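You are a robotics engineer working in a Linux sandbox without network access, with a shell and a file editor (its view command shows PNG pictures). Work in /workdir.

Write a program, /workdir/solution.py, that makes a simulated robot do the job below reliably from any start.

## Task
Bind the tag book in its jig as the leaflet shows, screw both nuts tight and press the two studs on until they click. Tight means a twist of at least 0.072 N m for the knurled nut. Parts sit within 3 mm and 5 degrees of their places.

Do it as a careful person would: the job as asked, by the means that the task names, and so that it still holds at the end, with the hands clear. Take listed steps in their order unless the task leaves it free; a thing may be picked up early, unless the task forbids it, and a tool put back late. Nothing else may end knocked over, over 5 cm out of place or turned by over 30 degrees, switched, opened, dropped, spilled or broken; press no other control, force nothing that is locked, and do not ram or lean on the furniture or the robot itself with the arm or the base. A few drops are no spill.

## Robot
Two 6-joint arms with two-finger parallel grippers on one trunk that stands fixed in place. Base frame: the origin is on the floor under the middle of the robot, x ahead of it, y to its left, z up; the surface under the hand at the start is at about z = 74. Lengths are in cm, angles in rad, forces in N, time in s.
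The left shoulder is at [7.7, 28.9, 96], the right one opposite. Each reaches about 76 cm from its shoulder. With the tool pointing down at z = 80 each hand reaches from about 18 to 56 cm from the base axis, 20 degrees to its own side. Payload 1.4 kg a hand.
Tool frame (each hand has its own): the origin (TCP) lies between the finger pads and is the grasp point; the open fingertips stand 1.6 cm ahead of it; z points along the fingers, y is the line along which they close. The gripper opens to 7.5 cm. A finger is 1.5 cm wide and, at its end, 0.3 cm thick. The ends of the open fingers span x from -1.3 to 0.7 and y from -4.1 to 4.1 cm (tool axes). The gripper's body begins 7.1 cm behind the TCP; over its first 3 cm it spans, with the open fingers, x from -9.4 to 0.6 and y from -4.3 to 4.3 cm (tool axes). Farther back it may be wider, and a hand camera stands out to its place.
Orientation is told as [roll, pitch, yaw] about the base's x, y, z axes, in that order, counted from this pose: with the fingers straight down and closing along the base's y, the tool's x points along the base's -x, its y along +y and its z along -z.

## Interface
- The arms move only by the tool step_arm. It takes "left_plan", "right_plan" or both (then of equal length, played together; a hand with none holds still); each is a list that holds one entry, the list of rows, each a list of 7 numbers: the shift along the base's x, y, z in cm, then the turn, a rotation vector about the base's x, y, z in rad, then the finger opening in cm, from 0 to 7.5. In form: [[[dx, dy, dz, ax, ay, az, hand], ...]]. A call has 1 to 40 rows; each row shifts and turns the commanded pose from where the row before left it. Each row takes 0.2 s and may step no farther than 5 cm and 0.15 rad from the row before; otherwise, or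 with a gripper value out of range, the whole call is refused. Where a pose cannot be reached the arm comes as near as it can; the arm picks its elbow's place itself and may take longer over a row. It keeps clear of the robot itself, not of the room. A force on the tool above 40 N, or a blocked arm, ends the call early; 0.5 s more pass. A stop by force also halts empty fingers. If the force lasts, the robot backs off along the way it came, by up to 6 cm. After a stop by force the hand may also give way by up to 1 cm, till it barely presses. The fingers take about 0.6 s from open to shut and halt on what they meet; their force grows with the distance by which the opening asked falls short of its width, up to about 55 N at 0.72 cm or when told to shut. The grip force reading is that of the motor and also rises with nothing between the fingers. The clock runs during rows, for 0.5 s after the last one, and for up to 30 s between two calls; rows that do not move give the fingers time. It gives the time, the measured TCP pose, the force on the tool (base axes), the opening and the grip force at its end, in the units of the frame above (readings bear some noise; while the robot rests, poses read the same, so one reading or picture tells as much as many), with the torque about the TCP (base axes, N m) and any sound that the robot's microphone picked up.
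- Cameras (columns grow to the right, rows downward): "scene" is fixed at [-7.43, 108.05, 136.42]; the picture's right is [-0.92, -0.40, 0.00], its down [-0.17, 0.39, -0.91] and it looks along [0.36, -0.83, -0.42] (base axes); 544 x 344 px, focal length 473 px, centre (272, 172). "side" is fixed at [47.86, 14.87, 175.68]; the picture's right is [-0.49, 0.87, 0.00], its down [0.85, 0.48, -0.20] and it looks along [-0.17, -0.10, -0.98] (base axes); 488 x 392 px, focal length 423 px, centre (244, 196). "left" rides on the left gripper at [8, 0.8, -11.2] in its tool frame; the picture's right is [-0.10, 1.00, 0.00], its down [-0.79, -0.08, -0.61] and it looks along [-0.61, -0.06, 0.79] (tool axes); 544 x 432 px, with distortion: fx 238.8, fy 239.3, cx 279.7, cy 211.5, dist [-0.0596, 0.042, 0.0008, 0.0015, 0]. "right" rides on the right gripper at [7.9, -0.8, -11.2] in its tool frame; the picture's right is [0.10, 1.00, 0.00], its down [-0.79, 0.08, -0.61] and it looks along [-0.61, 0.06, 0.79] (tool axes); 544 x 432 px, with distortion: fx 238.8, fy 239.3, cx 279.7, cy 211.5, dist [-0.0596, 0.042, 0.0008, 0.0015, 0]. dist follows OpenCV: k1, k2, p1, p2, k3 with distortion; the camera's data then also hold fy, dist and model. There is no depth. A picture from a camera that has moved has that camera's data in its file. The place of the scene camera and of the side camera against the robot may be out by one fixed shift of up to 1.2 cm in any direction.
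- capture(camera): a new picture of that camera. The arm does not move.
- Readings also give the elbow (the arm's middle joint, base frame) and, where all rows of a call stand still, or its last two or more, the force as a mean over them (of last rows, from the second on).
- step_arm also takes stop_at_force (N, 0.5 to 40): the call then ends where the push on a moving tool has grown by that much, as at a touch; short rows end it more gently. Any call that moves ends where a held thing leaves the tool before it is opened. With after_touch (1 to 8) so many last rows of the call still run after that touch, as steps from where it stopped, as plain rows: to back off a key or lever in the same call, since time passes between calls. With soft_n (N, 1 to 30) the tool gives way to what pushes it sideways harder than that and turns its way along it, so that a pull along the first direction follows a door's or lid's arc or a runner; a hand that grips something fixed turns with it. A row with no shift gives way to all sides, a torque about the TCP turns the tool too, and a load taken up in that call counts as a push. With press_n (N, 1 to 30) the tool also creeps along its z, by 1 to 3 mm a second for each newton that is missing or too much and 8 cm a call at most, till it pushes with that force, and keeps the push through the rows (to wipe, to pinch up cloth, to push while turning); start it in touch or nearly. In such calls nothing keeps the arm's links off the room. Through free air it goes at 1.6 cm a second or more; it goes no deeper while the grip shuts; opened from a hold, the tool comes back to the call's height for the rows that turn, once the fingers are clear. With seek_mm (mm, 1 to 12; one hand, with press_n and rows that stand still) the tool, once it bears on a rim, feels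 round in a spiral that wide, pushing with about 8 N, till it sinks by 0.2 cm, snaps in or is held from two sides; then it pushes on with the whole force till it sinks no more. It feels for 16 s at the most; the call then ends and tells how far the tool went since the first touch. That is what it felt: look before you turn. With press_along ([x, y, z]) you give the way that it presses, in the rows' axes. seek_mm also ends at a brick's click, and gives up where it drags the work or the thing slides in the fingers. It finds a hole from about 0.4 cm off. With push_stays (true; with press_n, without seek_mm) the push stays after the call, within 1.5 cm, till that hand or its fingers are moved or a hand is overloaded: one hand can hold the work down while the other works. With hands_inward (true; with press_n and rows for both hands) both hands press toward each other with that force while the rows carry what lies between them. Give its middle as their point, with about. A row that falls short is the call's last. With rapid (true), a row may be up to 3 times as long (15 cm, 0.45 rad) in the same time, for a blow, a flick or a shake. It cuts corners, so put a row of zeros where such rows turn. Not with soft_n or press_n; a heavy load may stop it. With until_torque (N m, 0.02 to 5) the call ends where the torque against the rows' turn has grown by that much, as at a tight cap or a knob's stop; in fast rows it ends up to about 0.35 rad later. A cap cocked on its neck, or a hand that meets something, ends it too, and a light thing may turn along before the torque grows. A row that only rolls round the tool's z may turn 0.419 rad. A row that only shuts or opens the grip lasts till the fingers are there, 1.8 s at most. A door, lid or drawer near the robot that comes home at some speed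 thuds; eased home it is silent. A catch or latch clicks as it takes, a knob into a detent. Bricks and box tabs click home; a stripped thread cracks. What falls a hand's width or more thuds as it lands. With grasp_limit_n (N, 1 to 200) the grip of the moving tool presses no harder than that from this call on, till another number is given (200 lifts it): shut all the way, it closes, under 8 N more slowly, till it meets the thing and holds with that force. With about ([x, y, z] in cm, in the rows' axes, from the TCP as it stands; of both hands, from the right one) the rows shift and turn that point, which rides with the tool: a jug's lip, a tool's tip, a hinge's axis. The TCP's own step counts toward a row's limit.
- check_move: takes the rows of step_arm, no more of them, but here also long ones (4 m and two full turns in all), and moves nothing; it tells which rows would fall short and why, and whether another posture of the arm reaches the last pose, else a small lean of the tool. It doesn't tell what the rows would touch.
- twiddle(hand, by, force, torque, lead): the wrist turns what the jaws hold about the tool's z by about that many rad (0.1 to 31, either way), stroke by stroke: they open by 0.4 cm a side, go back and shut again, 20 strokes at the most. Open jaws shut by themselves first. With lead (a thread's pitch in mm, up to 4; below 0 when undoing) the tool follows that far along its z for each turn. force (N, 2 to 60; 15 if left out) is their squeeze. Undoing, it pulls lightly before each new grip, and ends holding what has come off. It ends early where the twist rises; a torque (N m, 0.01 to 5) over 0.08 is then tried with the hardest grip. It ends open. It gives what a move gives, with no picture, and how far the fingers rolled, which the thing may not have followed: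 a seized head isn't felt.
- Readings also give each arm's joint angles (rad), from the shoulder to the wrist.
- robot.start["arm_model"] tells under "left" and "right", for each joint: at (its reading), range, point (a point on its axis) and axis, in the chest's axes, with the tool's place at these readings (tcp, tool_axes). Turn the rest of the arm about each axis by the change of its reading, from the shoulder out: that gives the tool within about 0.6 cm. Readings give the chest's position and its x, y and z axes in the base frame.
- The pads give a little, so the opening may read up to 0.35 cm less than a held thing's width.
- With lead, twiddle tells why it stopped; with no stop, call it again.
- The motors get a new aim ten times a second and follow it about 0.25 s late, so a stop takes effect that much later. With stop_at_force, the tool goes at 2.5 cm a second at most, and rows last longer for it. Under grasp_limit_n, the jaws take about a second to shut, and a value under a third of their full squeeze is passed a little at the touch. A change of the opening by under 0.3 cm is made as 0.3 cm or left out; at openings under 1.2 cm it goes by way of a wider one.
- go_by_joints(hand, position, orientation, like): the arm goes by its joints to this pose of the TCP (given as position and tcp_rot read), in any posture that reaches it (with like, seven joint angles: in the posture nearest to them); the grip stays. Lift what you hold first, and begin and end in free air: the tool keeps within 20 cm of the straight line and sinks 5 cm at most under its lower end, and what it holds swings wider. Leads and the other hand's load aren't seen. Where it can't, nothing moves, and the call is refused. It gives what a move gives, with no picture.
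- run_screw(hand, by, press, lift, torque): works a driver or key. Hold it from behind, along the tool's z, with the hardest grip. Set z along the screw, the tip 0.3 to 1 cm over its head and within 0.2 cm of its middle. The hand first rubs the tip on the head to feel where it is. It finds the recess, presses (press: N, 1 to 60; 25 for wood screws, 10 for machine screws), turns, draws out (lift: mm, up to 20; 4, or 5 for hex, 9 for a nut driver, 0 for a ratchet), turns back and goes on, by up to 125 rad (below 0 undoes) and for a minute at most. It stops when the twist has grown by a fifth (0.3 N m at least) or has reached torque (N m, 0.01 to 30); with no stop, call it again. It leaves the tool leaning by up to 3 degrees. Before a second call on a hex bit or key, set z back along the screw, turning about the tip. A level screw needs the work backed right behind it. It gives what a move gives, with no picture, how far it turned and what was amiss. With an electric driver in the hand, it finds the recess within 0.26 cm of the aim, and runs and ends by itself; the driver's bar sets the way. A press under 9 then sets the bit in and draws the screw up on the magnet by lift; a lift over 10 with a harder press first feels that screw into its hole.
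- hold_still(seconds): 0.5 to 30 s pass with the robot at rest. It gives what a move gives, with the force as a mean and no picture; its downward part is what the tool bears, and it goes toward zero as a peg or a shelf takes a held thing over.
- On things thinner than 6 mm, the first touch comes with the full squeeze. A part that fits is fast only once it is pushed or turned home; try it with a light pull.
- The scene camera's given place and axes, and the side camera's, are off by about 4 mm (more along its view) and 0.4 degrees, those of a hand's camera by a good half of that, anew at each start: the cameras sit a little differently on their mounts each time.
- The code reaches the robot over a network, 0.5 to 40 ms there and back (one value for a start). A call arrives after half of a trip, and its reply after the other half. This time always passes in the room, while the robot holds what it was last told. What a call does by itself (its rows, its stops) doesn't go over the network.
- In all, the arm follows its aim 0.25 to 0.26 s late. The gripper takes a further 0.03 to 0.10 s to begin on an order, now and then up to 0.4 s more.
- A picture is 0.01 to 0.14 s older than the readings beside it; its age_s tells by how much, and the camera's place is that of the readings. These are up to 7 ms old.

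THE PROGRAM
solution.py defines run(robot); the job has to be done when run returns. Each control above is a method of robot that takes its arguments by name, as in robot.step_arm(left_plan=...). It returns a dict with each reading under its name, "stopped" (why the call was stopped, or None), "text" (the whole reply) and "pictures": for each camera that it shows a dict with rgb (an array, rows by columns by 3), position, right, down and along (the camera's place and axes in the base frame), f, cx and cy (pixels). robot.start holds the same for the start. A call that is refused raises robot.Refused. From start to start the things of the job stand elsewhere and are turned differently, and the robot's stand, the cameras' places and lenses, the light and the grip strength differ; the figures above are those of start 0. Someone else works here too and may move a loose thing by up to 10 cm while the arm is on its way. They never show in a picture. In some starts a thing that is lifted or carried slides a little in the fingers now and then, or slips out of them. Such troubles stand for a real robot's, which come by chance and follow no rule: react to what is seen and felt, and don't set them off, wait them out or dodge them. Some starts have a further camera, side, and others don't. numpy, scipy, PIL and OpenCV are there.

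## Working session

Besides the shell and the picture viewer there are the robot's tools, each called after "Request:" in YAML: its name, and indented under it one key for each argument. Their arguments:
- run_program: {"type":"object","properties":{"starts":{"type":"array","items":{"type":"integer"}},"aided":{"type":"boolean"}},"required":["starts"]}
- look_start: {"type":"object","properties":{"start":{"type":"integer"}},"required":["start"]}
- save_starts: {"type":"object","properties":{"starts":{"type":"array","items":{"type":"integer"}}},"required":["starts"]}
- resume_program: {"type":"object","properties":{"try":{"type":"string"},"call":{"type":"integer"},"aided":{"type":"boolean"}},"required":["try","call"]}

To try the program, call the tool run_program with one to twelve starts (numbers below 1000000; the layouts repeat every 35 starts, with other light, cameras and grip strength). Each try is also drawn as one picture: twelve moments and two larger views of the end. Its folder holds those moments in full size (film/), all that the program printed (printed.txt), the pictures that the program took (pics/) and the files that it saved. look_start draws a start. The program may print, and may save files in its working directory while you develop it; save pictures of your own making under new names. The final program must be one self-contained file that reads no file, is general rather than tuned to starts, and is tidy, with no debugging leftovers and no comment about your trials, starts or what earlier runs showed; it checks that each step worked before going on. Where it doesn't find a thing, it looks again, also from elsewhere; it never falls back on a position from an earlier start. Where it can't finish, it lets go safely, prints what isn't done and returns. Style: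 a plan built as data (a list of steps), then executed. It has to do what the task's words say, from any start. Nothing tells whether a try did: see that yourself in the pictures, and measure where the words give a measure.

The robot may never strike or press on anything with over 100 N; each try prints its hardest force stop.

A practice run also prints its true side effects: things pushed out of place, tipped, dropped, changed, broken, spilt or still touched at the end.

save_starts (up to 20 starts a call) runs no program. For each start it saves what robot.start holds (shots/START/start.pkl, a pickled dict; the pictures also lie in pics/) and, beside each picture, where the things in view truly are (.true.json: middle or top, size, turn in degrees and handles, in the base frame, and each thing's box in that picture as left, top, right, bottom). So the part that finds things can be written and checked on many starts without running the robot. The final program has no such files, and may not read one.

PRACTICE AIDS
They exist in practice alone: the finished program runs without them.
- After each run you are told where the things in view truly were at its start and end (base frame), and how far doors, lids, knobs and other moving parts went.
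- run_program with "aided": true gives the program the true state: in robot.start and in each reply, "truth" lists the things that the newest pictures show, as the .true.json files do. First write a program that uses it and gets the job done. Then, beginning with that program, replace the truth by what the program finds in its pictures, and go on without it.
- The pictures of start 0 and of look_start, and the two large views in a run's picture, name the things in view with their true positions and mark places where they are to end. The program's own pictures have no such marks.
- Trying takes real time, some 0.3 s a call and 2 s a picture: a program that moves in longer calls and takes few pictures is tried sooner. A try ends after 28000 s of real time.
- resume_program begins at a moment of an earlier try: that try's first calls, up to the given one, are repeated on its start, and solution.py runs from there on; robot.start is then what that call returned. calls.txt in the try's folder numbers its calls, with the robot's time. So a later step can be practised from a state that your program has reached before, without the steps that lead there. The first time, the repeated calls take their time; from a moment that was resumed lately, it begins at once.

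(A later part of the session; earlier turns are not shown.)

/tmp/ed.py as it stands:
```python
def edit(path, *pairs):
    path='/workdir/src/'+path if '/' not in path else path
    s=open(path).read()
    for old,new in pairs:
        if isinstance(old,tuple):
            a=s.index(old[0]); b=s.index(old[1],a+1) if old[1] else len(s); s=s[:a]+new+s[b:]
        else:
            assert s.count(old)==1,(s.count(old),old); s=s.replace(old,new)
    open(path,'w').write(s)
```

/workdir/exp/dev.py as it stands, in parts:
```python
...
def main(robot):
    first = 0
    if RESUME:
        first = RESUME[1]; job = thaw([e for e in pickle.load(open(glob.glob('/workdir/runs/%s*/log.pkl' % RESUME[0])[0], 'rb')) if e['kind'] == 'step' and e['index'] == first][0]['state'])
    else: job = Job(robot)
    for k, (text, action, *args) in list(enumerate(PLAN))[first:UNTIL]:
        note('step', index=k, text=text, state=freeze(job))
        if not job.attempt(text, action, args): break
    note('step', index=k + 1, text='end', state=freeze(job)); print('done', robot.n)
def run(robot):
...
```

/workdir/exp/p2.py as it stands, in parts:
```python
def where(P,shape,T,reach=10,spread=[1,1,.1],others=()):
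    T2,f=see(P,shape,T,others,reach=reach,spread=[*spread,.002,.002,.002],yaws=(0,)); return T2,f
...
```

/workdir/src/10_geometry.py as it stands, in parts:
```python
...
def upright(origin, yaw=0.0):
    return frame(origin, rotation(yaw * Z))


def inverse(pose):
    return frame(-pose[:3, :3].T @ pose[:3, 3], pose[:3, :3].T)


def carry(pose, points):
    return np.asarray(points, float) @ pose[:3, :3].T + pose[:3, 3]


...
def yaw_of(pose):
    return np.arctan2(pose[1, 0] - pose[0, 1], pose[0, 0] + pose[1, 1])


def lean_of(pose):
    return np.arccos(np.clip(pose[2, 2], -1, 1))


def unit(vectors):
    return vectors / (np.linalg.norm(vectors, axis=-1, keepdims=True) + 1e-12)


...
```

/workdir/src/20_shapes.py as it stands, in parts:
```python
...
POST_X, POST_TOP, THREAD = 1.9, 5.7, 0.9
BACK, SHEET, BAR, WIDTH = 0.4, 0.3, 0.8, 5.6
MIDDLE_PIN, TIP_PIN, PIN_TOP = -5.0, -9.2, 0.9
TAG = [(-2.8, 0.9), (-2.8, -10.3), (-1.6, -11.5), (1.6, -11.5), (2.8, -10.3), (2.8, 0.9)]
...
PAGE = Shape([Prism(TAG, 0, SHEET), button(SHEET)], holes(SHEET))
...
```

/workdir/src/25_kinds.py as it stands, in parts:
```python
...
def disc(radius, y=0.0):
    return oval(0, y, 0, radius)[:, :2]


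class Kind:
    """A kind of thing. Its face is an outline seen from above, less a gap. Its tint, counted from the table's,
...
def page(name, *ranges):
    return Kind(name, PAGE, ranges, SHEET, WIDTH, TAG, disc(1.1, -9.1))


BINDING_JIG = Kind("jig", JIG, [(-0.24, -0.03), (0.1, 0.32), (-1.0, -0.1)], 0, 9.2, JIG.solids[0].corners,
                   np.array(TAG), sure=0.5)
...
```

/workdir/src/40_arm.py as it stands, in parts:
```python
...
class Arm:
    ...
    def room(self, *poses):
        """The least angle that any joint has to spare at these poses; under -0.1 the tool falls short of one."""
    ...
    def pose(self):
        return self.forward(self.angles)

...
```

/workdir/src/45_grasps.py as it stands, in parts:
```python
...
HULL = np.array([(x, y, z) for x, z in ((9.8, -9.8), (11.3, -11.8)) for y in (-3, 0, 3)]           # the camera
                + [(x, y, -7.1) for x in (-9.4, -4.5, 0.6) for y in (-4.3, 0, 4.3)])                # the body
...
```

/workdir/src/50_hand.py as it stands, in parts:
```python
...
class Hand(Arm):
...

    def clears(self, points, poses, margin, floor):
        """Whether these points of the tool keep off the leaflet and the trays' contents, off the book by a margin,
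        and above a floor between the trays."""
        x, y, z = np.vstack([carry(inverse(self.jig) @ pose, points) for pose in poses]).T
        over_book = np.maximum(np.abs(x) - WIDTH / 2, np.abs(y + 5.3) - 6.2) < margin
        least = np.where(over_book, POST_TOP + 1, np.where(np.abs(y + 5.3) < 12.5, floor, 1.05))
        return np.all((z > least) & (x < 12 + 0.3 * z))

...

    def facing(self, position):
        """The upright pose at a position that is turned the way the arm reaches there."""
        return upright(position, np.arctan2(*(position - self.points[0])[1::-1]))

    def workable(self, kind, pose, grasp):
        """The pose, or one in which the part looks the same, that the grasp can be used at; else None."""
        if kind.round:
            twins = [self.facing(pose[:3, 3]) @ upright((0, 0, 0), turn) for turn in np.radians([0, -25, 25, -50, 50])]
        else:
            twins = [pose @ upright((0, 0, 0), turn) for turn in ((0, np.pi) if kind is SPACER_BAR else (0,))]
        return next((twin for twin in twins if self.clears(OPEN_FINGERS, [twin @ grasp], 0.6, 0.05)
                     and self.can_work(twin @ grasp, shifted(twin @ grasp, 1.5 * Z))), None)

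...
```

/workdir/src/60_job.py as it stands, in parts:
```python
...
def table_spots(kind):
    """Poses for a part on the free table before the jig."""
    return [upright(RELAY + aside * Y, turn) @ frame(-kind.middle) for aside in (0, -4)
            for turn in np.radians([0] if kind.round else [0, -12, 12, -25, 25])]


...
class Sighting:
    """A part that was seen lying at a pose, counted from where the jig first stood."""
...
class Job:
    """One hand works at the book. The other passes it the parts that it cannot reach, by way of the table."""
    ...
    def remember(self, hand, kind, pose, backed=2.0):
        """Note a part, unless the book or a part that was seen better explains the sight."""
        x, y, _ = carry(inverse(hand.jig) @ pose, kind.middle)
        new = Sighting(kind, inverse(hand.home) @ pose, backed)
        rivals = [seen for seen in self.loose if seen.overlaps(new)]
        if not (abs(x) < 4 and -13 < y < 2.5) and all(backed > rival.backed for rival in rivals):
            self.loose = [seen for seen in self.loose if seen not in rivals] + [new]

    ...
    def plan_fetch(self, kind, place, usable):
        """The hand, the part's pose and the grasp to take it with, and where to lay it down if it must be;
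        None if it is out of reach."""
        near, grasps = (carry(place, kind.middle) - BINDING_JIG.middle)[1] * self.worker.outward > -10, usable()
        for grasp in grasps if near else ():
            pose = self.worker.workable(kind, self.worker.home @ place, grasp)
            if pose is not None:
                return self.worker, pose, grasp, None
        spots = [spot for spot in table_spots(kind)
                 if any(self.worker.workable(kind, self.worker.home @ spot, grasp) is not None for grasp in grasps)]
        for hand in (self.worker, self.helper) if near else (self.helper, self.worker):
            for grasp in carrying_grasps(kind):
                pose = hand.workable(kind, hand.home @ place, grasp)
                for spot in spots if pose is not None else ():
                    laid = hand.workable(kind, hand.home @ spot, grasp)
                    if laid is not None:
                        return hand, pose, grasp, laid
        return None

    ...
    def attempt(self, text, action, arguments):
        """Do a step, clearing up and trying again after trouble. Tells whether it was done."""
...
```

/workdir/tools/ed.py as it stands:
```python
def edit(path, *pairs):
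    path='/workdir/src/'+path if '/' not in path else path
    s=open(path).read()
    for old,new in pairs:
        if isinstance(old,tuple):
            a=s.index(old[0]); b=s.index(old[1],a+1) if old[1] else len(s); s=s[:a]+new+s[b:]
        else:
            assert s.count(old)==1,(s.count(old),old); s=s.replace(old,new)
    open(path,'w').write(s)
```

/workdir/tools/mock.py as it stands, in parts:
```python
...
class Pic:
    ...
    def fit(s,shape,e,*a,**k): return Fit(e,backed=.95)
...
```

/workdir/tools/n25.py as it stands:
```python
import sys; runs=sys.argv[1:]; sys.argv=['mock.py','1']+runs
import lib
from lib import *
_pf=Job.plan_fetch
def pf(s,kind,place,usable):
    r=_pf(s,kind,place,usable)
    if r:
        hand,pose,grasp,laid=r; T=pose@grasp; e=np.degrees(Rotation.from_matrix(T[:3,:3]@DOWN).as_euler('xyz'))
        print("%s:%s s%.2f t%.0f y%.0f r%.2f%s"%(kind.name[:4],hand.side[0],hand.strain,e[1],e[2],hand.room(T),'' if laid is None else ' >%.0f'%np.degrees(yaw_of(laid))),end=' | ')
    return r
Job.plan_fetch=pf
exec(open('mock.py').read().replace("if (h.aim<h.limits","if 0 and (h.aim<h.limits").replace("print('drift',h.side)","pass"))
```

```bash
cd /workdir/tools && python3 - <<'EOF'
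from ed import edit
edit('50_hand.py',
(('    def clears(','    def facing('),'''    def clears(self, points, poses, margin, table, trays):
        """Whether these points of the tool keep off the leaflet, off the book by a margin, and so high above the
        jig's plate where they are over the table or the trays."""
        x, y, z = np.vstack([carry(inverse(self.jig) @ pose, points) for pose in poses]).T
        aside = np.abs(y - BINDING_JIG.middle[1])
        over_book = np.maximum(np.abs(x) - WIDTH / 2, aside - LENGTH / 2) < margin
        return np.all((z > np.where(over_book, POST_TOP + 1, np.where(aside < 12.5, table, trays))) & (x < 12 + 0.3 * z))

    def can_work(self, *poses):
        """Whether the tool reaches these poses from above, with its camera and body clear."""
        return self.clears(HULL, poses, 1.7, 0.7, 1.0) and self.room(*poses) > -self.strain

'''),
('def workable(self, kind, pose, grasp):','def workable(self, kind, pose, grasp, trays=0.5):'),
('[twin @ grasp], 0.6, 0.05)','[twin @ grasp], 0.6, 0.05, trays)'))
edit('20_shapes.py',('BACK, SHEET, BAR, WIDTH = 0.4, 0.3, 0.8, 5.6','BACK, SHEET, BAR, WIDTH, LENGTH = 0.4, 0.3, 0.8, 5.6, 12.4'))
edit('60_job.py',
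('''        spots = [spot for spot in table_spots(kind)
                 if any(self.worker.workable(kind, self.worker.home @ spot, grasp) is not None for grasp in grasps)]''','''        spots = [spot for spot in table_spots(kind) if any(
            self.worker.workable(kind, self.worker.home @ spot, grasp, trays=1.5) is not None for grasp in grasps)]'''))
edit('25_kinds.py',('''    return Kind(name, PAGE, ranges, SHEET, WIDTH, TAG, disc(1.1, -9.1))''','''    return Kind(name, PAGE, ranges, SHEET, WIDTH, TAG, disc(1.1, -9.1), sure=0.8)'''))
EOF
sed -i "s/'' if laid is None else ' >%.0f'%np.degrees(yaw_of(laid))/'' if laid is None else ' >%.0f,%.0f'%(np.degrees(yaw_of(laid)),carry(inverse(hand.home)@laid,kind.middle)[1])/" n25.py
(python3 n25.py 034:114 034:39 034:137 034:116 034:121 034:106 > /tmp/a.txt & python3 n25.py 034:111 034:122 034:124 034:129 034:45 034:62 >/tmp/b.txt; wait); cat /tmp/a.txt /tmp/b.txt | sed 's/ s0.00//g; s/ r[01]\.[0-9]*//g'
```

```text
spac:r t-20 y93 >-12,-6 | spac:l t30 y78 | pink:l t30 y92 | spac:l t30 y89 | crea:r t-20 y88 >-12,-10 | crea:l t30 y78 | spac:l t30 y94 | gold:l t30 y92 | spac:r t-20 y87 >-12,-6 | spac:l t30 y78 | fron:r t-20 y88 >-12,-10 | fron:l t30 y78 | nut:l t-40 y-18 | nut:r t-20 y6 >34,-6 | nut:l t-35 y-44 | rose:l t-25 y-11 >-44,-6 | rose:r t-25 y34 | jewe:r t-20 y-1 | 034:114 ['47l', '26l', '26l', '47l', '26l', '27l', '46l', '46l', '174l', '187l', '50r', '30r', '6r'] rows 4651 cpu 7
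spac:r s0.16 t-20 y-94 >-12,-6 | spac:l s0.16 t25 y78 | pink:l s0.16 t25 y90 r-0.08 | spac:l s0.16 t25 y-93 | crea:r s0.16 t-20 y87 >-12,-10 | crea:l s0.16 t25 y78 | spac:l s0.16 t25 y93 | gold:l s0.16 t25 y90 | spac:r s0.16 t-20 y92 >-12,-6 | spac:l s0.16 t25 y78 | fron:r s0.16 t-20 y87 >-12,-10 | fron:l s0.16 t25 y78 | nut:l t-40 y-8 | nut:r t-25 y12 >38,-6 | nut:l t-35 y-38 | rose:l t-30 y-1 | jewe:r t-30 y5 | 034:39 ['47l', '26l', '29l', '47l', '27l', '27l', '48l', '47l', '184l', '187l', '30l', '32r', '6r'] rows 4698 cpu 19
spac:r t-20 y93 >0,-7 | spac:l t-20 y-91 | pink:l t-20 y-89 | spac:r t-20 y-94 >0,-7 | spac:l t-20 y-91 | crea:r t-20 y87 >0,-6 | crea:l t-20 y-91 | spac:l t-20 y-93 | gold:l t-23 y-90 | spac:l t-20 y-87 | fron:r t-20 y87 >0,-6 | fron:l t-20 y-91 | nut:l t-20 y5 | nut:r t-20 y9 >48,-7 | nut:l t-15 y-57 | rose:l t-25 y-12 >-57,-7 | rose:r t-15 y48 | jewe:r t-15 y0 | 034:137 ['46l', '26l', '47l', '48l', '26l', '27l', '27l', '46l', '121l', '153l', '45r', '26r', '6r'] rows 4299 cpu 6
spac:r t-20 y-94 >1,-6 | spac:l t-20 y-90 | pink:l t-19 y-90 | spac:r t-20 y-100 >1,-6 | spac:l t-20 y-90 | While trying to thread the cream page: no cream page is to be seen
   trouble {'text': 'no cream page is to be seen'}
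spac:l t-20 y86 | gold:l t-22 y-91 | spac:l t-20 y-88 | fron:r t-20 y81 >1,-6 | fron:l t-20 y-90 | nut:l t-15 y-10 | nut:r t-20 y9 >51,-6 | nut:l t-15 y-52 | rose:l t-15 y-1 | jewe:r t-15 y0 | 034:116 ['48l', '26l', '50l', '79l', '27l', '27l', '27l', '46l', '119l', '135l', '27l', '29r', '6r'] rows 4350 cpu 7
spac:r t-20 y-94 >1,-6 | spac:l t-25 y-91 | pink:l t-25 y-89 | spac:l t-25 y-92 | crea:r t-20 y81 >1,-6 | crea:l t-25 y-91 | spac:l t-25 y-87 | gold:l t-25 y-89 | spac:r t-20 y-100 >1,-6 | spac:l t-25 y-91 | fron:r t-20 y81 >1,-6 | fron:l t-25 y-91 | nut:l t-30 y-23 | nut:r t-20 y2 >35,-6 | nut:l t-20 y-55 | rose:l t-20 y-15 >-55,-7 | rose:r t-15 y35 | jewe:r t-15 y-6 | 034:121 ['47l', '26l', '26l', '47l', '27l', '27l', '48l', '45l', '155l', '170l', '49r', '29r', '6r'] rows 4501 cpu 6
spac:l t-25 y81 | pink:l t-26 y-96 | spac:l t-25 y-93 | crea:r t-19 y79 >1,-6 | crea:l t-25 y-90 | spac:r t-20 y-95 >1,-6 | spac:l t-25 y-90 | gold:l t-25 y-95 | spac:r t-20 y-102 >1,-6 | spac:l t-25 y-90 | fron:r t-20 y79 >1,-6 | fron:l t-25 y-90 | nut:l t-35 y-16 | nut:r t-20 y5 >36,-6 | nut:l t-20 y-47 | rose:l t-20 y-9 >-47,-6 | rose:r t-20 y36 | jewe:r t-20 y-1 | 034:106 ['29l', '26l', '26l', '46l', '47l', '26l', '47l', '45l', '156l', '256l', '50r', '30r', '6r'] rows 4973 cpu 7
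spac:r t-20 y94 >1,-6 | spac:l t-20 y-90 | pink:l t-20 y-84 | spac:l t-20 y-88 | crea:r t-19 y88 >1,-7 | crea:l t-20 y-90 | spac:l t-20 y-81 | gold:l t-20 y-84 | spac:r t-20 y-96 >1,-6 | spac:l t-20 y-90 | fron:r t-20 y88 >1,-7 | fron:l t-20 y-90 | nut:l t-15 y-4 | nut:r t-25 y15 >46,-6 | nut:l t-15 y-37 | rose:l t-15 y3 | jewe:r t-20 y8 >46,-6 | jewe:l t-20 y-37 | 034:111 ['46l', '26l', '26l', '46l', '26l', '26l', '47l', '45l', '160l', '136l', '31l', '53l', '6l'] rows 4418 cpu 7
spac:r t-20 y98 >-11,-6 | spac:l t30 y78 | pink:l t30 y94 | spac:l t30 y90 | While trying to thread the cream page: no cream page is to be seen
   trouble {'text': 'no cream page is to be seen'}
spac:l t30 y96 | gold:l t-23 y-85 >-12,-10 | gold:l t30 y78 | spac:r t-20 y92 >-11,-6 | spac:l t30 y78 | fron:r t-20 y93 >-11,-10 | fron:l t30 y78 | nut:l t-40 y-15 | nut:r t-20 y9 >34,-6 | nut:l t-40 y-43 | rose:l t-20 y-8 >-43,-6 | rose:r t-25 y34 | jewe:r t-20 y2 | 034:122 ['46l', '26l', '26l', '79l', '26l', '43l', '46l', '46l', '246l', '187l', '50r', '30r', '6r'] rows 5176 cpu 8
spac:r t-20 y93 >1,-7 | spac:l t-20 y-90 | pink:l t-20 y-80 | spac:l t-20 y-84 | crea:r t-20 y88 >1,-7 | crea:l t-20 y-90 | spac:l t-20 y-77 | gold:l t-23 y-80 | spac:r t-20 y87 >1,-7 | spac:l t-20 y-90 | fron:r t-20 y89 >1,-7 | fron:l t-20 y-90 | nut:l t-15 y2 | nut:r t-25 y23 >51,-7 | nut:l t-15 y-31 | rose:l t-15 y9 | jewe:r t-25 y17 >51,-7 | jewe:l t-15 y-31 | 034:124 ['47l', '26l', '27l', '47l', '26l', '26l', '46l', '46l', '124l', '135l', '29l', '52l', '6l'] rows 4273 cpu 7
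spac:l t-20 y-89 | pink:l t-20 y-86 | spac:l t-20 y-84 | crea:r t-20 y76 >0,-7 | crea:l t-20 y-90 | spac:r t-20 y-99 >0,-6 | spac:l t-20 y-90 | gold:l t-22 y-86 | spac:r t-20 y74 >0,-6 | spac:l t-20 y-90 | fron:r t-20 y76 >0,-7 | fron:l t-20 y-90 | nut:l t-25 y-5 | nut:r t-20 y16 >51,-6 | nut:l t-15 y-42 | rose:l t-25 y3 | jewe:r t-20 y9 >51,-6 | jewe:l t-15 y-42 | 034:129 ['26l', '26l', '26l', '47l', '48l', '27l', '48l', '46l', '120l', '136l', '27l', '50l', '6l'] rows 4305 cpu 6
spac:r t-20 y96 >0,-6 | spac:l t-20 y-90 | pink:l t-20 y-86 | spac:l t-20 y-89 | crea:r t-20 y90 >0,-6 | crea:l t-20 y-90 | spac:l t-20 y-83 | gold:l t-22 y-86 | spac:r t-20 y89 >0,-6 | spac:l t-20 y-90 | fron:r t-20 y90 >0,-6 | fron:l t-20 y-90 | nut:l t-20 y-6 | nut:r t-20 y-5 >52,-6 | nut:l t-15 y-43 | rose:l t-20 y2 | jewe:r t-25 y13 >52,-6 | jewe:l t-15 y-43 | 034:45 ['47l', '26l', '26l', '48l', '27l', '27l', '48l', '46l', '119l', '136l', '25l', '50l', '6l'] rows 4260 cpu 6
spac:r t-20 y92 >-0,-7 | spac:l t-35 y-90 | pink:l t-35 y-79 | spac:l t-35 y-76 | crea:r t-20 y87 >-0,-6 | crea:l t-35 y-90 | spac:l t-35 y-82 | gold:l t-37 y-79 | spac:r t-20 y-94 >-0,-7 | spac:l t-35 y-90 | fron:r t-20 y87 >-0,-6 | fron:l t-35 y-90 | nut:l t-40 y-18 | nut:r t-20 y0 >30,-7 | nut:l t-35 y-51 | rose:l t-20 y-12 >-51,-6 | rose:r t-15 y30 | jewe:r t-20 y-7 | 034:62 ['48l', '28l', '28l', '46l', '27l', '26l', '47l', '45l', '187l', '188l', '49r', '31r', '6r'] rows 4733 cpu 7
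```

```bash
cd /workdir/tools && python3 - <<'EOF'
from ed import edit
edit('10_geometry.py',('''def unit(vectors):''','''def levelled(pose):
    """A pose set upright, unless it clearly leans."""
    return pose if lean_of(pose) > 0.08 else upright(pose[:3, 3], yaw_of(pose))


def unit(vectors):'''))
edit('50_hand.py',('''        if kind.round:
            return upright(fit.pose[:3, 3], yaw_of(pose))
        return fit.pose if lean_of(fit.pose) > 0.08 else upright(fit.pose[:3, 3], yaw_of(fit.pose))
''','''        return upright(fit.pose[:3, 3], yaw_of(pose)) if kind.round else levelled(fit.pose)
'''))
edit('60_job.py',('new = Sighting(kind, inverse(hand.home) @ pose, backed)','new = Sighting(kind, inverse(hand.home) @ levelled(pose), backed)'))
edit('/workdir/exp/dev.py',("        if not job.attempt(text, action, args): break\n","        if not job.attempt(text, action, args): print('FAILED', text); job.attempt('let go', Job.withdraw, ()); break\n"))
EOF
python3 mock.py 1 034:45 | tail -2; cd .. && ./build.sh "MOST=2000"
```

```text
034:45 ['47l', '26l', '26l', '48l', '27l', '27l', '48l', '46l', '119l', '136l', '25l', '50l', '6l'] rows 4260 cpu 6
1669 solution.py
```

Request:
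run_program:
  starts: [145,148,152,161,162,163,168,143,142,169,171,158]
  aided: true

```text
start 145: the program ran to its end; ended at 1339 s after 737 calls; force stops 0; side effects: none; picture: runs/035_start145/film.png
truly, at the start (base frame, cm): spacer bar middle [46.7, 37.2, 75.0], turned -86.0 degrees; pink page middle [48.4, 26.1, 76.0], turned -82.0 degrees; spacer bar middle [37.4, -31.9, 75.0], turned -100.0 degrees; cream page middle [39.1, -20.8, 76.0], turned -99.0 degrees; spacer bar middle [37.6, 35.8, 75.0], turned -80.0 degrees; gold page middle [39.3, 24.8, 76.0], turned -82.0 degrees; spacer bar middle [46.5, -33.3, 75.0], turned -94.0 degrees; teal front cover middle [48.2, -22.2, 75.9], turned -99.0 degrees; knurled nut middle [54.7, 24.0, 75.3], turned -82.0 degrees; knurled nut middle [54.6, -20.2, 75.3], turned -99.0 degrees; red rose stud middle [54.4, 30.6, 75.6], turned -82.0 degrees; blue jewel stud middle [54.1, -26.7, 75.3], turned -99.0 degrees; cover tray middle [44.7, -25.7, 74.7], turned -99.0 degrees; back cover middle [47.0, 1.0, 78.2], turned -90.0 degrees; binding jig middle [47.0, 1.0, 74.8], turned -90.0 degrees; page tray middle [44.8, 29.6, 74.7], turned -82.0 degrees
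truly, at the end (base frame, cm): spacer bar middle [47.1, 6.3, 78.4], turned -90.0 degrees; pink page middle [47.1, 1.0, 77.1], turned -90.0 degrees; spacer bar middle [47.1, 6.3, 79.5], turned 90.0 degrees; cream page middle [47.0, 1.0, 78.2], turned -90.0 degrees; spacer bar middle [47.0, 6.3, 77.3], turned -90.0 degrees; gold page middle [47.1, 1.0, 79.3], turned -90.0 degrees; spacer bar middle [47.1, 6.3, 76.2], turned 90.0 degrees; teal front cover middle [47.1, 1.0, 80.3], turned -89.0 degrees; knurled nut middle [45.1, 6.3, 80.9], turned -121.0 degrees; knurled nut middle [48.9, 6.3, 80.9], turned -24.0 degrees; red rose stud middle [47.1, 1.4, 81.2], turned -118.0 degrees; blue jewel stud middle [47.2, -3.0, 80.9], turned -69.0 degrees; cover tray middle [44.7, -25.7, 74.7], turned -99.0 degrees; page tray middle [44.8, 29.6, 74.7], turned -82.0 degrees; pink t-shirt middle [61.5, 55.7, 76.2], its own corners (two of the hem, then the upper outer ends) [[63.8, 50.6, 74.3], [60.9, 56.1, 74.2], [67.7, 58.9, 74.1], [50.0, 51.3, 74.1]], the middle of its top edge [58.0, 60.2, 74.2], 22% lying open; back cover middle [47.0, 1.0, 78.2], turned -90.0 degrees
done 737
3051 s

start 148: the program ran to its end; ended at 1373 s after 749 calls; force stops 0; side effects: none; picture: runs/035_start148/film.png
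truly, at the start (base frame, cm): spacer bar middle [47.8, 27.3, 75.0], turned -101.0 degrees; pink page middle [46.4, 16.2, 76.0], turned -97.0 degrees; spacer bar middle [37.3, -36.3, 75.0], turned -96.0 degrees; cream page middle [38.2, -25.2, 76.0], turned -95.0 degrees; spacer bar middle [38.7, 28.5, 75.0], turned -95.0 degrees; gold page middle [37.3, 17.4, 76.0], turned -97.0 degrees; spacer bar middle [46.5, -37.1, 75.0], turned -90.0 degrees; teal front cover middle [47.4, -26.0, 75.9], turned -95.0 degrees; knurled nut middle [52.0, 12.5, 75.3], turned -97.0 degrees; knurled nut middle [53.6, -23.5, 75.3], turned -95.0 degrees; red rose stud middle [53.5, 18.9, 75.6], turned -97.0 degrees; blue jewel stud middle [53.6, -30.0, 75.3], turned -95.0 degrees; cover tray middle [44.1, -29.7, 74.7], turned -95.0 degrees; back cover middle [47.0, -4.0, 78.2], turned -90.0 degrees; binding jig middle [47.0, -4.0, 74.8], turned -90.0 degrees; page tray middle [43.9, 20.6, 74.7], turned -97.0 degrees
truly, at the end (base frame, cm): spacer bar middle [47.1, 1.4, 76.2], turned 90.0 degrees; pink page middle [47.1, -4.0, 77.1], turned -89.0 degrees; spacer bar middle [47.0, 1.4, 79.5], turned 90.0 degrees; cream page middle [47.1, -3.9, 78.2], turned -90.0 degrees; spacer bar middle [47.0, 1.4, 77.3], turned 91.0 degrees; gold page middle [47.1, -3.9, 79.3], turned -90.0 degrees; spacer bar middle [47.0, 1.4, 78.4], turned -90.0 degrees; teal front cover middle [47.1, -3.9, 80.3], turned -90.0 degrees; knurled nut middle [48.9, 1.3, 80.9], turned -117.0 degrees; knurled nut middle [45.1, 1.3, 80.9], turned -34.0 degrees; red rose stud middle [47.1, -3.6, 81.2], turned -144.0 degrees; blue jewel stud middle [47.1, -7.9, 80.9], turned -67.0 degrees; cover tray middle [44.1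, -29.7, 74.7], turned -95.0 degrees; page tray middle [44.0, 20.6, 74.7], turned -97.0 degrees; back cover middle [47.0, -4.0, 78.2], turned -90.0 degrees; binding jig middle [47.0, -4.0, 74.8], turned -90.0 degrees
done 749
2861 s

start 152: the program ran to its end; ended at 1484 s after 812 calls; force stops 0; side effects: none; picture: runs/035_start152/film.png
truly, at the start (base frame, cm): spacer bar middle [52.3, 34.1, 75.0], turned -89.0 degrees; pink page middle [53.3, 23.0, 76.0], turned -85.0 degrees; spacer bar middle [40.8, -30.0, 75.0], turned -101.0 degrees; cream page middle [42.7, -18.9, 76.0], turned -100.0 degrees; spacer bar middle [43.1, 33.3, 75.0], turned -83.0 degrees; gold page middle [44.1, 22.1, 76.0], turned -85.0 degrees; spacer bar middle [49.8, -31.5, 75.0], turned -95.0 degrees; teal front cover middle [51.8, -20.5, 75.9], turned -100.0 degrees; knurled nut middle [59.5, 20.5, 75.3], turned -85.0 degrees; knurled nut middle [58.2, -18.6, 75.3], turned -100.0 degrees; red rose stud middle [59.6, 27.1, 75.6], turned -85.0 degrees; blue jewel stud middle [57.6, -25.1, 75.3], turned -100.0 degrees; cover tray middle [48.1, -23.9, 74.7], turned -100.0 degrees; page tray middle [49.9, 26.7, 74.7], turned -85.0 degrees; back cover middle [52.0, 1.0, 78.2], turned -90.0 degrees; binding jig middle [52.0, 1.0, 74.8], turned -90.0 degrees
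truly, at the end (base frame, cm): spacer bar middle [52.1, 6.3, 77.3], turned -90.0 degrees; pink page middle [52.1, 1.0, 77.1], turned -90.0 degrees; spacer bar middle [52.1, 6.3, 78.4], turned 90.0 degrees; cream page middle [52.1, 1.0, 78.2], turned -90.0 degrees; spacer bar middle [52.1, 6.3, 79.5], turned -90.0 degrees; gold page middle [52.1, 1.0, 79.3], turned -90.0 degrees; spacer bar middle [52.1, 6.3, 76.2], turned 90.0 degrees; teal front cover middle [52.1, 1.0, 80.3], turned -90.0 degrees; knurled nut middle [50.2, 6.3, 80.9], turned -101.0 degrees; knurled nut middle [54.0, 6.3, 80.9], turned -40.0 degrees; red rose stud middle [52.1, 1.4, 81.2], turned -114.0 degrees; blue jewel stud middle [52.1, -3.0, 80.9], turned -74.0 degrees; cover tray middle [48.1, -23.9, 74.7], turned -100.0 degrees; page tray middle [49.9, 26.7, 74.7], turned -85.0 degrees; back cover middle [52.0, 1.0, 78.2], turned -90.0 degrees; pink t-shirt middle [66.5, 55.7, 76.2], its own corners (two of the hem, then the upper outer ends) [[68.8, 50.6, 74.3], [65.9, 56.1, 74.2], [72.7, 58.9, 74.1], [55.0, 51.3, 74.1]], the middle of its top edge [63.0, 60.2, 74.2], 22% lying open
done 812
3302 s

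start 161: the program ran to its end; ended at 1436 s after 782 calls; force stops 0; side effects: none; picture: runs/035_start161/film.png
truly, at the start (base frame, cm): spacer bar middle [41.8, 40.3, 75.0], turned -85.0 degrees; pink page middle [43.5, 29.2, 76.0], turned -81.0 degrees; spacer bar middle [29.9, -26.8, 75.0], turned -108.0 degrees; cream page middle [33.2, -16.1, 76.0], turned -107.0 degrees; spacer bar middle [32.7, 38.9, 75.0], turned -79.0 degrees; gold page middle [34.4, 27.8, 76.0], turned -81.0 degrees; spacer bar middle [38.7, -29.5, 75.0], turned -102.0 degrees; teal front cover middle [42.0, -18.8, 75.9], turned -107.0 degrees; knurled nut middle [49.9, 27.2, 75.3], turned -81.0 degrees; knurled nut middle [48.6, -17.7, 75.3], turned -107.0 degrees; red rose stud middle [49.6, 33.7, 75.6], turned -81.0 degrees; blue jewel stud middle [47.2, -24.1, 75.3], turned -107.0 degrees; cover tray middle [38.0, -21.7, 74.7], turned -107.0 degrees; back cover middle [42.0, 6.0, 78.2], turned -90.0 degrees; binding jig middle [42.0, 6.0, 74.8], turned -90.0 degrees; page tray middle [39.9, 32.7, 74.7], turned -81.0 degrees
truly, at the end (base frame, cm): spacer bar middle [42.0, 11.3, 78.4], turned -89.0 degrees; pink page middle [42.1, 5.9, 77.1], turned -89.0 degrees; spacer bar middle [42.1, 11.2, 76.2], turned -89.0 degrees; cream page middle [42.1, 6.0, 78.2], turned -89.0 degrees; spacer bar middle [42.0, 11.3, 79.5], turned -90.0 degrees; gold page middle [42.1, 6.0, 79.3], turned -90.0 degrees; spacer bar middle [42.1, 11.2, 77.3], turned 91.0 degrees; teal front cover middle [42.1, 6.0, 80.3], turned -90.0 degrees; knurled nut middle [40.2, 11.3, 80.9], turned -105.0 degrees; knurled nut middle [44.0, 11.2, 80.9], turned -32.0 degrees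; red rose stud middle [42.1, 6.3, 81.2], turned -120.0 degrees; blue jewel stud middle [42.1, 2.0, 80.9], turned -48.0 degrees; cover tray middle [38.0, -21.7, 74.7], turned -107.0 degrees; page tray middle [40.0, 32.7, 74.7], turned -81.0 degrees; pink t-shirt middle [56.5, 60.7, 76.2], its own corners (two of the hem, then the upper outer ends) [[58.8, 55.6, 74.3], [55.9, 61.1, 74.2], [62.7, 63.9, 74.1], [45.0, 56.3, 74.1]], the middle of its top edge [53.0, 65.2, 74.2], 22% lying open; back cover middle [42.0, 5.9, 78.2], turned -90.0 degrees
done 782
2993 s

start 162: the program ran to its end; ended at 1398 s after 757 calls; force stops 0; side effects: none; picture: runs/035_start162/film.png
truly, at the start (base frame, cm): spacer bar middle [39.1, 39.2, 75.0], turned -84.0 degrees; pink page middle [41.0, 28.2, 76.0], turned -80.0 degrees; spacer bar middle [33.0, -26.9, 75.0], turned -86.0 degrees; cream page middle [32.0, -15.7, 76.0], turned -85.0 degrees; spacer bar middle [30.1, 37.7, 75.0], turned -78.0 degrees; gold page middle [31.9, 26.6, 76.0], turned -80.0 degrees; spacer bar middle [42.2, -26.0, 75.0], turned -80.0 degrees; teal front cover middle [41.1, -14.9, 75.9], turned -85.0 degrees; knurled nut middle [47.4, 26.2, 75.3], turned -80.0 degrees; knurled nut middle [46.8, -11.4, 75.3], turned -85.0 degrees; red rose stud middle [47.0, 32.7, 75.6], turned -80.0 degrees; blue jewel stud middle [47.9, -17.8, 75.3], turned -85.0 degrees; cover tray middle [38.5, -19.1, 74.7], turned -85.0 degrees; back cover middle [42.0, 6.0, 78.2], turned -90.0 degrees; binding jig middle [42.0, 6.0, 74.8], turned -90.0 degrees; page tray middle [37.4, 31.6, 74.7], turned -80.0 degrees
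truly, at the end (base frame, cm): spacer bar middle [42.1, 11.3, 78.4], turned -90.0 degrees; pink page middle [42.1, 5.9, 77.1], turned -89.0 degrees; spacer bar middle [42.1, 11.3, 79.5], turned -90.0 degrees; cream page middle [42.1, 6.0, 78.2], turned -89.0 degrees; spacer bar middle [42.1, 11.2, 77.3], turned -90.0 degrees; gold page middle [42.1, 6.0, 79.3], turned -90.0 degrees; spacer bar middle [42.1, 11.2, 76.2], turned -89.0 degrees; teal front cover middle [42.1, 6.0, 80.3], turned -90.0 degrees; knurled nut middle [43.9, 11.2, 80.9], turned -89.0 degrees; knurled nut middle [40.1, 11.2, 80.9], turned -39.0 degrees; red rose stud middle [42.1, 6.3, 81.2], turned -118.0 degrees; blue jewel stud middle [42.1, 2.0, 80.9], turned -34.0 degrees; page tray middle [37.4, 31.6, 74.7], turned -80.0 degrees; cover tray middle [38.5, -19.1, 74.7], turned -85.0 degrees; pink t-shirt middle [56.5, 60.7, 76.2], its own corners (two of the hem, then the upper outer ends) [[58.8, 55.6, 74.3], [55.9, 61.1, 74.2], [62.7, 63.9, 74.1], [45.0, 56.3, 74.1]], the middle of its top edge [53.0, 65.2, 74.2], 22% lying open; back cover middle [42.0, 5.9, 78.2], turned -90.0 degrees
done 757
2921 s

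start 163: the program ran to its end; ended at 1351 s after 719 calls; force stops 0; side effects: none; picture: runs/035_start163/film.png
truly, at the start (base frame, cm): spacer bar middle [47.0, 45.5, 75.0], turned -91.0 degrees; pink page middle [47.5, 34.3, 76.0], turned -87.0 degrees; spacer bar middle [38.7, -22.3, 75.0], turned -90.0 degrees; cream page middle [38.5, -11.1, 76.0], turned -89.0 degrees; spacer bar middle [37.8, 45.1, 75.0], turned -85.0 degrees; gold page middle [38.3, 33.9, 76.0], turned -87.0 degrees; spacer bar middle [47.9, -22.2, 75.0], turned -84.0 degrees; teal front cover middle [47.7, -11.0, 75.9], turned -89.0 degrees; knurled nut middle [53.6, 31.6, 75.3], turned -87.0 degrees; knurled nut middle [53.6, -7.8, 75.3], turned -89.0 degrees; red rose stud middle [54.0, 38.1, 75.6], turned -87.0 degrees; blue jewel stud middle [54.3, -14.3, 75.3], turned -89.0 degrees; back cover middle [47.0, 11.0, 78.2], turned -90.0 degrees; binding jig middle [47.0, 11.0, 74.8], turned -90.0 degrees; page tray middle [44.3, 38.2, 74.7], turned -87.0 degrees; cover tray middle [44.8, -15.0, 74.7], turned -89.0 degrees
truly, at the end (base frame, cm): spacer bar middle [47.0, 16.3, 76.2], turned 91.0 degrees; pink page middle [47.2, 11.0, 77.1], turned -89.0 degrees; spacer bar middle [47.1, 16.2, 78.4], turned -90.0 degrees; cream page middle [47.1, 11.0, 78.2], turned -89.0 degrees; spacer bar middle [47.1, 16.3, 79.5], turned 91.0 degrees; gold page middle [47.2, 11.0, 79.3], turned -89.0 degrees; spacer bar middle [47.0, 16.3, 77.3], turned -89.0 degrees; teal front cover middle [47.2, 11.0, 80.3], turned -89.0 degrees; knurled nut middle [48.9, 16.2, 80.9], turned -81.0 degrees; knurled nut middle [45.1, 16.3, 80.9], turned 9.0 degrees; red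 rose stud middle [47.1, 11.3, 81.2], turned -123.0 degrees; blue jewel stud middle [47.2, 7.0, 80.9], turned -19.0 degrees; page tray middle [44.3, 38.2, 74.7], turned -87.0 degrees; cover tray middle [44.8, -15.0, 74.7], turned -89.0 degrees; back cover middle [47.0, 10.9, 78.2], turned -90.0 degrees; binding jig middle [47.0, 11.0, 74.8], turned -90.0 degrees
done 719
2803 s

start 168: the program ran to its end; ended at 1365 s after 733 calls; force stops 0; side effects: none; picture: runs/035_start168/film.png
truly, at the start (base frame, cm): spacer bar middle [47.7, 42.2, 75.0], turned -94.0 degrees; pink page middle [47.7, 31.0, 76.0], turned -90.0 degrees; spacer bar middle [36.0, -29.2, 75.0], turned -96.0 degrees; cream page middle [37.1, -18.0, 76.0], turned -95.0 degrees; spacer bar middle [38.5, 42.2, 75.0], turned -88.0 degrees; gold page middle [38.5, 31.0, 76.0], turned -90.0 degrees; spacer bar middle [45.2, -30.0, 75.0], turned -90.0 degrees; teal front cover middle [46.2, -18.9, 75.9], turned -95.0 degrees; knurled nut middle [53.7, 28.0, 75.3], turned -90.0 degrees; knurled nut middle [52.5, -16.4, 75.3], turned -95.0 degrees; red rose stud middle [54.3, 34.6, 75.6], turned -90.0 degrees; blue jewel stud middle [52.4, -22.9, 75.3], turned -95.0 degrees; cover tray middle [42.9, -22.6, 74.7], turned -95.0 degrees; back cover middle [47.0, 6.0, 78.2], turned -90.0 degrees; binding jig middle [47.0, 6.0, 74.8], turned -90.0 degrees; page tray middle [44.7, 35.0, 74.7], turned -90.0 degrees
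truly, at the end (base frame, cm): spacer bar middle [47.0, 11.3, 76.2], turned 89.0 degrees; pink page middle [47.0, 6.0, 77.1], turned -90.0 degrees; spacer bar middle [47.1, 11.3, 79.5], turned 90.0 degrees; cream page middle [47.0, 6.0, 78.2], turned -90.0 degrees; spacer bar middle [47.0, 11.3, 77.3], turned 90.0 degrees; gold page middle [47.1, 6.0, 79.3], turned -90.0 degrees; spacer bar middle [47.0, 11.3, 78.4], turned -90.0 degrees; teal front cover middle [47.1, 6.0, 80.3], turned -90.0 degrees; knurled nut middle [48.9, 11.3, 80.9], turned -95.0 degrees; knurled nut middle [45.1, 11.3, 80.9], turned -45.0 degrees; red rose stud middle [47.1, 6.3, 81.2], turned -126.0 degrees; blue jewel stud middle [47.1, 2.0, 80.9], turned -44.0 degrees; cover tray middle [42.9, -22.6, 74.7], turned -95.0 degrees; page tray middle [44.7, 35.0, 74.7], turned -90.0 degrees; pink t-shirt middle [61.5, 60.7, 76.2], its own corners (two of the hem, then the upper outer ends) [[63.8, 55.6, 74.3], [60.9, 61.1, 74.2], [67.7, 63.9, 74.1], [50.0, 56.3, 74.1]], the middle of its top edge [58.0, 65.2, 74.2], 22% lying open
done 733
2930 s

start 143: the program ran to its end; ended at 1559 s after 872 calls; force stops 0; side effects: none; picture: runs/035_start143/film.png
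truly, at the start (base frame, cm): spacer bar middle [56.1, 32.2, 75.0], turned -88.0 degrees; pink page middle [57.3, 21.0, 76.0], turned -84.0 degrees; spacer bar middle [46.8, -39.7, 75.0], turned -91.0 degrees; cream page middle [46.8, -28.5, 76.0], turned -90.0 degrees; spacer bar middle [47.0, 31.2, 75.0], turned -82.0 degrees; gold page middle [48.2, 20.0, 76.0], turned -84.0 degrees; spacer bar middle [56.0, -39.7, 75.0], turned -85.0 degrees; teal front cover middle [56.0, -28.5, 75.9], turned -90.0 degrees; knurled nut middle [63.6, 18.7, 75.3], turned -84.0 degrees; knurled nut middle [62.0, -25.5, 75.3], turned -90.0 degrees; red rose stud middle [63.6, 25.2, 75.6], turned -84.0 degrees; blue jewel stud middle [62.5, -32.0, 75.3], turned -90.0 degrees; cover tray middle [53.0, -32.5, 74.7], turned -90.0 degrees; page tray middle [53.9, 24.7, 74.7], turned -84.0 degrees; back cover middle [57.0, -4.0, 78.2], turned -90.0 degrees; binding jig middle [57.0, -4.0, 74.8], turned -90.0 degrees
truly, at the end (base frame, cm): spacer bar middle [56.9, 1.4, 78.4], turned 91.0 degrees; pink page middle [57.0, -3.9, 77.1], turned -89.0 degrees; spacer bar middle [56.9, 1.4, 77.3], turned -88.0 degrees; cream page middle [57.0, -3.9, 78.2], turned -89.0 degrees; spacer bar middle [56.9, 1.4, 79.5], turned -89.0 degrees; gold page middle [57.0, -3.9, 79.3], turned -89.0 degrees; spacer bar middle [56.9, 1.4, 76.2], turned -89.0 degrees; teal front cover middle [57.0, -3.9, 80.3], turned -90.0 degrees; knurled nut middle [58.8, 1.4, 80.9], turned -89.0 degrees; knurled nut middle [55.0, 1.4, 80.9], turned -63.0 degrees; red rose stud middle [56.9, -3.5, 81.2], turned -127.0 degrees; blue jewel stud middle [57.0, -7.9, 80.9], turned -65.0 degrees; cover tray middle [53.0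, -32.5, 74.7], turned -90.0 degrees; page tray middle [53.9, 24.7, 74.7], turned -84.0 degrees; back cover middle [56.9, -3.9, 78.2], turned -89.0 degrees; binding jig middle [56.9, -3.9, 74.8], turned -89.0 degrees
While trying to thread the gold page: the left arm stopped: stopped in row 6 (left hand): the held thing left the tool; the commanded pose is now the measured one
done 872
3459 s

start 142: the program ran to its end; ended at 1667 s after 915 calls; force stops 0; side effects: none; picture: runs/035_start142/film.png
truly, at the start (base frame, cm): spacer bar middle [55.3, 37.1, 75.0], turned -90.0 degrees; pink page middle [56.1, 25.9, 76.0], turned -86.0 degrees; spacer bar middle [45.4, -32.5, 75.0], turned -97.0 degrees; cream page middle [46.5, -21.3, 76.0], turned -96.0 degrees; spacer bar middle [46.1, 36.5, 75.0], turned -84.0 degrees; gold page middle [46.9, 25.3, 76.0], turned -86.0 degrees; spacer bar middle [54.5, -33.4, 75.0], turned -91.0 degrees; teal front cover middle [55.7, -22.3, 75.9], turned -96.0 degrees; knurled nut middle [62.2, 23.3, 75.3], turned -86.0 degrees; knurled nut middle [62.0, -20.0, 75.3], turned -96.0 degrees; red rose stud middle [62.5, 29.9, 75.6], turned -86.0 degrees; blue jewel stud middle [61.8, -26.5, 75.3], turned -96.0 degrees; page tray middle [52.8, 29.7, 74.7], turned -86.0 degrees; cover tray middle [52.3, -26.0, 74.7], turned -96.0 degrees
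truly, at the end (base frame, cm): spacer bar middle [57.0, 6.4, 76.2], turned 90.0 degrees; pink page middle [57.0, 1.1, 77.1], turned -90.0 degrees; spacer bar middle [57.0, 6.4, 78.4], turned 91.0 degrees; cream page middle [57.0, 1.1, 78.2], turned -90.0 degrees; spacer bar middle [57.0, 6.4, 77.3], turned -90.0 degrees; gold page middle [57.1, 1.1, 79.3], turned -89.0 degrees; spacer bar middle [57.0, 6.4, 79.5], turned -89.0 degrees; teal front cover middle [57.0, 1.1, 80.3], turned -89.0 degrees; knurled nut middle [58.9, 6.4, 80.9], turned -117.0 degrees; knurled nut middle [55.1, 6.4, 80.9], turned -58.0 degrees; red rose stud middle [57.0, 1.4, 81.2], turned -115.0 degrees; blue jewel stud middle [57.1, -2.9, 80.9], turned -72.0 degrees; cover tray middle [52.3, -26.0, 74.7], turned -96.0 degrees; page tray middle [52.8, 29.7, 74.7], turned -86.0 degrees
done 915
3732 s

start 169: the program ran to its end; ended at 170 s after 74 calls; force stops 0; side effects: none; picture: runs/035_start169/film.png
truly, at the start (base frame, cm): spacer bar middle [55.9, 27.9, 75.0], turned -87.0 degrees; pink page middle [57.3, 16.8, 76.0], turned -83.0 degrees; spacer bar middle [46.3, -39.3, 75.0], turned -98.0 degrees; cream page middle [47.7, -28.2, 76.0], turned -97.0 degrees; spacer bar middle [46.8, 26.8, 75.0], turned -81.0 degrees; gold page middle [48.2, 15.7, 76.0], turned -83.0 degrees; spacer bar middle [55.5, -40.4, 75.0], turned -92.0 degrees; teal front cover middle [56.9, -29.3, 75.9], turned -97.0 degrees; knurled nut middle [63.6, 14.5, 75.3], turned -83.0 degrees; knurled nut middle [63.2, -27.1, 75.3], turned -97.0 degrees; red rose stud middle [63.5, 21.1, 75.6], turned -83.0 degrees; blue jewel stud middle [62.9, -33.6, 75.3], turned -97.0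 degrees; page tray middle [53.8, 20.4, 74.7], turned -83.0 degrees; cover tray middle [53.4, -32.9, 74.7], turned -97.0 degrees
truly, at the end (base frame, cm): spacer bar middle [55.9, 27.9, 75.0], turned -87.0 degrees; pink page middle [57.3, 16.8, 76.0], turned -83.0 degrees; spacer bar middle [46.3, -39.3, 75.0], turned -98.0 degrees; cream page middle [47.7, -28.2, 76.0], turned -97.0 degrees; spacer bar middle [46.8, 26.8, 75.0], turned -81.0 degrees; gold page middle [48.2, 15.7, 76.0], turned -83.0 degrees; spacer bar middle [55.5, -40.4, 75.0], turned -92.0 degrees; teal front cover middle [56.9, -29.3, 75.9], turned -97.0 degrees; knurled nut middle [63.6, 14.5, 75.3], turned -83.0 degrees; knurled nut middle [63.2, -27.1, 75.3], turned -97.0 degrees; red rose stud middle [63.5, 21.1, 75.6], turned -83.0 degrees; blue jewel stud middle [62.9, -33.6, 75.3], turned -97.0 degrees; cover tray middle [53.4, -32.9, 74.7], turned -97.0 degrees; page tray middle [53.8, 20.4, 74.7], turned -83.0 degrees; back cover middle [57.0, -4.0, 78.2], turned -90.0 degrees; binding jig middle [57.0, -4.0, 74.8], turned -90.0 degrees
While trying to thread the first spacer bar: the spacer bar could not be picked up
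While trying to thread the first spacer bar: the spacer bar could not be picked up
While trying to thread the first spacer bar: no posture of the arms reaches there
While trying to thread the first spacer bar: no posture of the arms reaches there
While trying to thread the first spacer bar: no posture of the arms reaches there
While trying to thread the first spacer bar: no posture of the arms reaches there
While trying to thread the first spacer bar: no posture of the arms reaches there
While trying to thread the first spacer bar: no posture of the arms reaches there
FAILED thread the first spacer bar
done 74
342 s

start 171: the program ran to its end; ended at 1446 s after 787 calls; force stops 0; side effects: none; picture: runs/035_start171/film.png
truly, at the start (base frame, cm): spacer bar middle [49.3, 35.8, 75.0], turned -78.0 degrees; pink page middle [52.3, 25.0, 76.0], turned -74.0 degrees; spacer bar middle [41.7, -32.3, 75.0], turned -98.0 degrees; cream page middle [43.0, -21.2, 76.0], turned -97.0 degrees; spacer bar middle [40.4, 33.3, 75.0], turned -72.0 degrees; gold page middle [43.4, 22.5, 76.0], turned -74.0 degrees; spacer bar middle [50.8, -33.4, 75.0], turned -92.0 degrees; teal front cover middle [52.2, -22.3, 75.9], turned -97.0 degrees; knurled nut middle [58.9, 23.7, 75.3], turned -74.0 degrees; knurled nut middle [58.5, -20.0, 75.3], turned -97.0 degrees; red rose stud middle [57.8, 30.2, 75.6], turned -74.0 degrees; blue jewel stud middle [58.2, -26.6, 75.3], turned -97.0 degrees; cover tray middle [48.7, -25.9, 74.7], turned -97.0 degrees; page tray middle [48.3, 28.1, 74.7], turned -74.0 degrees; back cover middle [52.0, 1.0, 78.2], turned -90.0 degrees; binding jig middle [52.0, 1.0, 74.8], turned -90.0 degrees
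truly, at the end (base frame, cm): spacer bar middle [52.1, 6.4, 78.4], turned -90.0 degrees; pink page middle [52.1, 1.1, 77.1], turned -90.0 degrees; spacer bar middle [52.0, 6.4, 77.3], turned 90.0 degrees; cream page middle [52.1, 1.1, 78.2], turned -90.0 degrees; spacer bar middle [52.1, 6.4, 79.5], turned -89.0 degrees; gold page middle [52.1, 1.1, 79.3], turned -89.0 degrees; spacer bar middle [52.0, 6.4, 76.2], turned -90.0 degrees; teal front cover middle [52.2, 1.0, 80.3], turned -89.0 degrees; knurled nut middle [50.1, 6.3, 80.9], turned -82.0 degrees; knurled nut middle [53.9, 6.3, 80.9], turned -57.0 degrees; red rose stud middle [52.2, 1.4, 81.2], turned -106.0 degrees; blue jewel stud middle [52.3, -3.0, 80.9], turned -69.0 degrees; cover tray middle [48.7, -25.9, 74.7], turned -97.0 degrees; page tray middle [48.3, 28.1, 74.7], turned -74.0 degrees; back cover middle [52.0, 1.0, 78.2], turned -90.0 degrees; binding jig middle [52.0, 1.0, 74.8], turned -90.0 degrees
done 787
3257 s

start 158: the program ran to its end; ended at 1612 s after 910 calls; force stops 0; side effects: none; picture: runs/035_start158/film.png
truly, at the start (base frame, cm): spacer bar middle [52.1, 27.2, 75.0], turned -91.0 degrees; pink page middle [52.6, 16.0, 76.0], turned -87.0 degrees; spacer bar middle [43.0, -45.0, 75.0], turned -90.0 degrees; cream page middle [42.8, -33.8, 76.0], turned -89.0 degrees; spacer bar middle [42.9, 26.8, 75.0], turned -85.0 degrees; gold page middle [43.4, 15.6, 76.0], turned -87.0 degrees; spacer bar middle [52.2, -44.8, 75.0], turned -84.0 degrees; teal front cover middle [52.0, -33.6, 75.9], turned -89.0 degrees; knurled nut middle [58.7, 13.3, 75.3], turned -87.0 degrees; knurled nut middle [58.0, -30.5, 75.3], turned -89.0 degrees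; red rose stud middle [59.1, 19.9, 75.6], turned -87.0 degrees; blue jewel stud middle [58.6, -37.0, 75.3], turned -89.0 degrees; cover tray middle [49.1, -37.7, 74.7], turned -89.0 degrees; page tray middle [49.4, 19.9, 74.7], turned -87.0 degrees; back cover middle [52.0, -9.0, 78.2], turned -90.0 degrees; binding jig middle [52.0, -9.0, 74.8], turned -90.0 degrees
truly, at the end (base frame, cm): spacer bar middle [52.1, -3.8, 79.5], turned -91.0 degrees; pink page middle [52.0, -9.1, 77.1], turned -90.0 degrees; spacer bar middle [52.1, -3.8, 78.4], turned -90.0 degrees; cream page middle [52.0, -9.1, 78.2], turned -90.0 degrees; spacer bar middle [52.1, -3.8, 77.3], turned -90.0 degrees; gold page middle [52.0, -9.1, 79.3], turned -91.0 degrees; spacer bar middle [52.1, -3.8, 76.2], turned -90.0 degrees; teal front cover middle [52.1, -9.0, 80.3], turned -90.0 degrees; knurled nut middle [50.1, -3.8, 80.9], turned -141.0 degrees; knurled nut middle [53.9, -3.8, 80.9], turned -71.0 degrees; red rose stud middle [52.1, -8.7, 81.2], turned -132.0 degrees; blue jewel stud middle [52.1, -13.0, 80.9], turned -60.0 degrees; cover tray middle [49.1, -37.7, 74.7], turned -89.0 degrees; back cover middle [52.0, -9.1, 78.2], turned -90.0 degrees; page tray middle [49.4, 19.9, 74.7], turned -87.0 degrees; binding jig middle [52.0, -9.1, 74.8], turned -90.0 degrees
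done 910
3611 s
```

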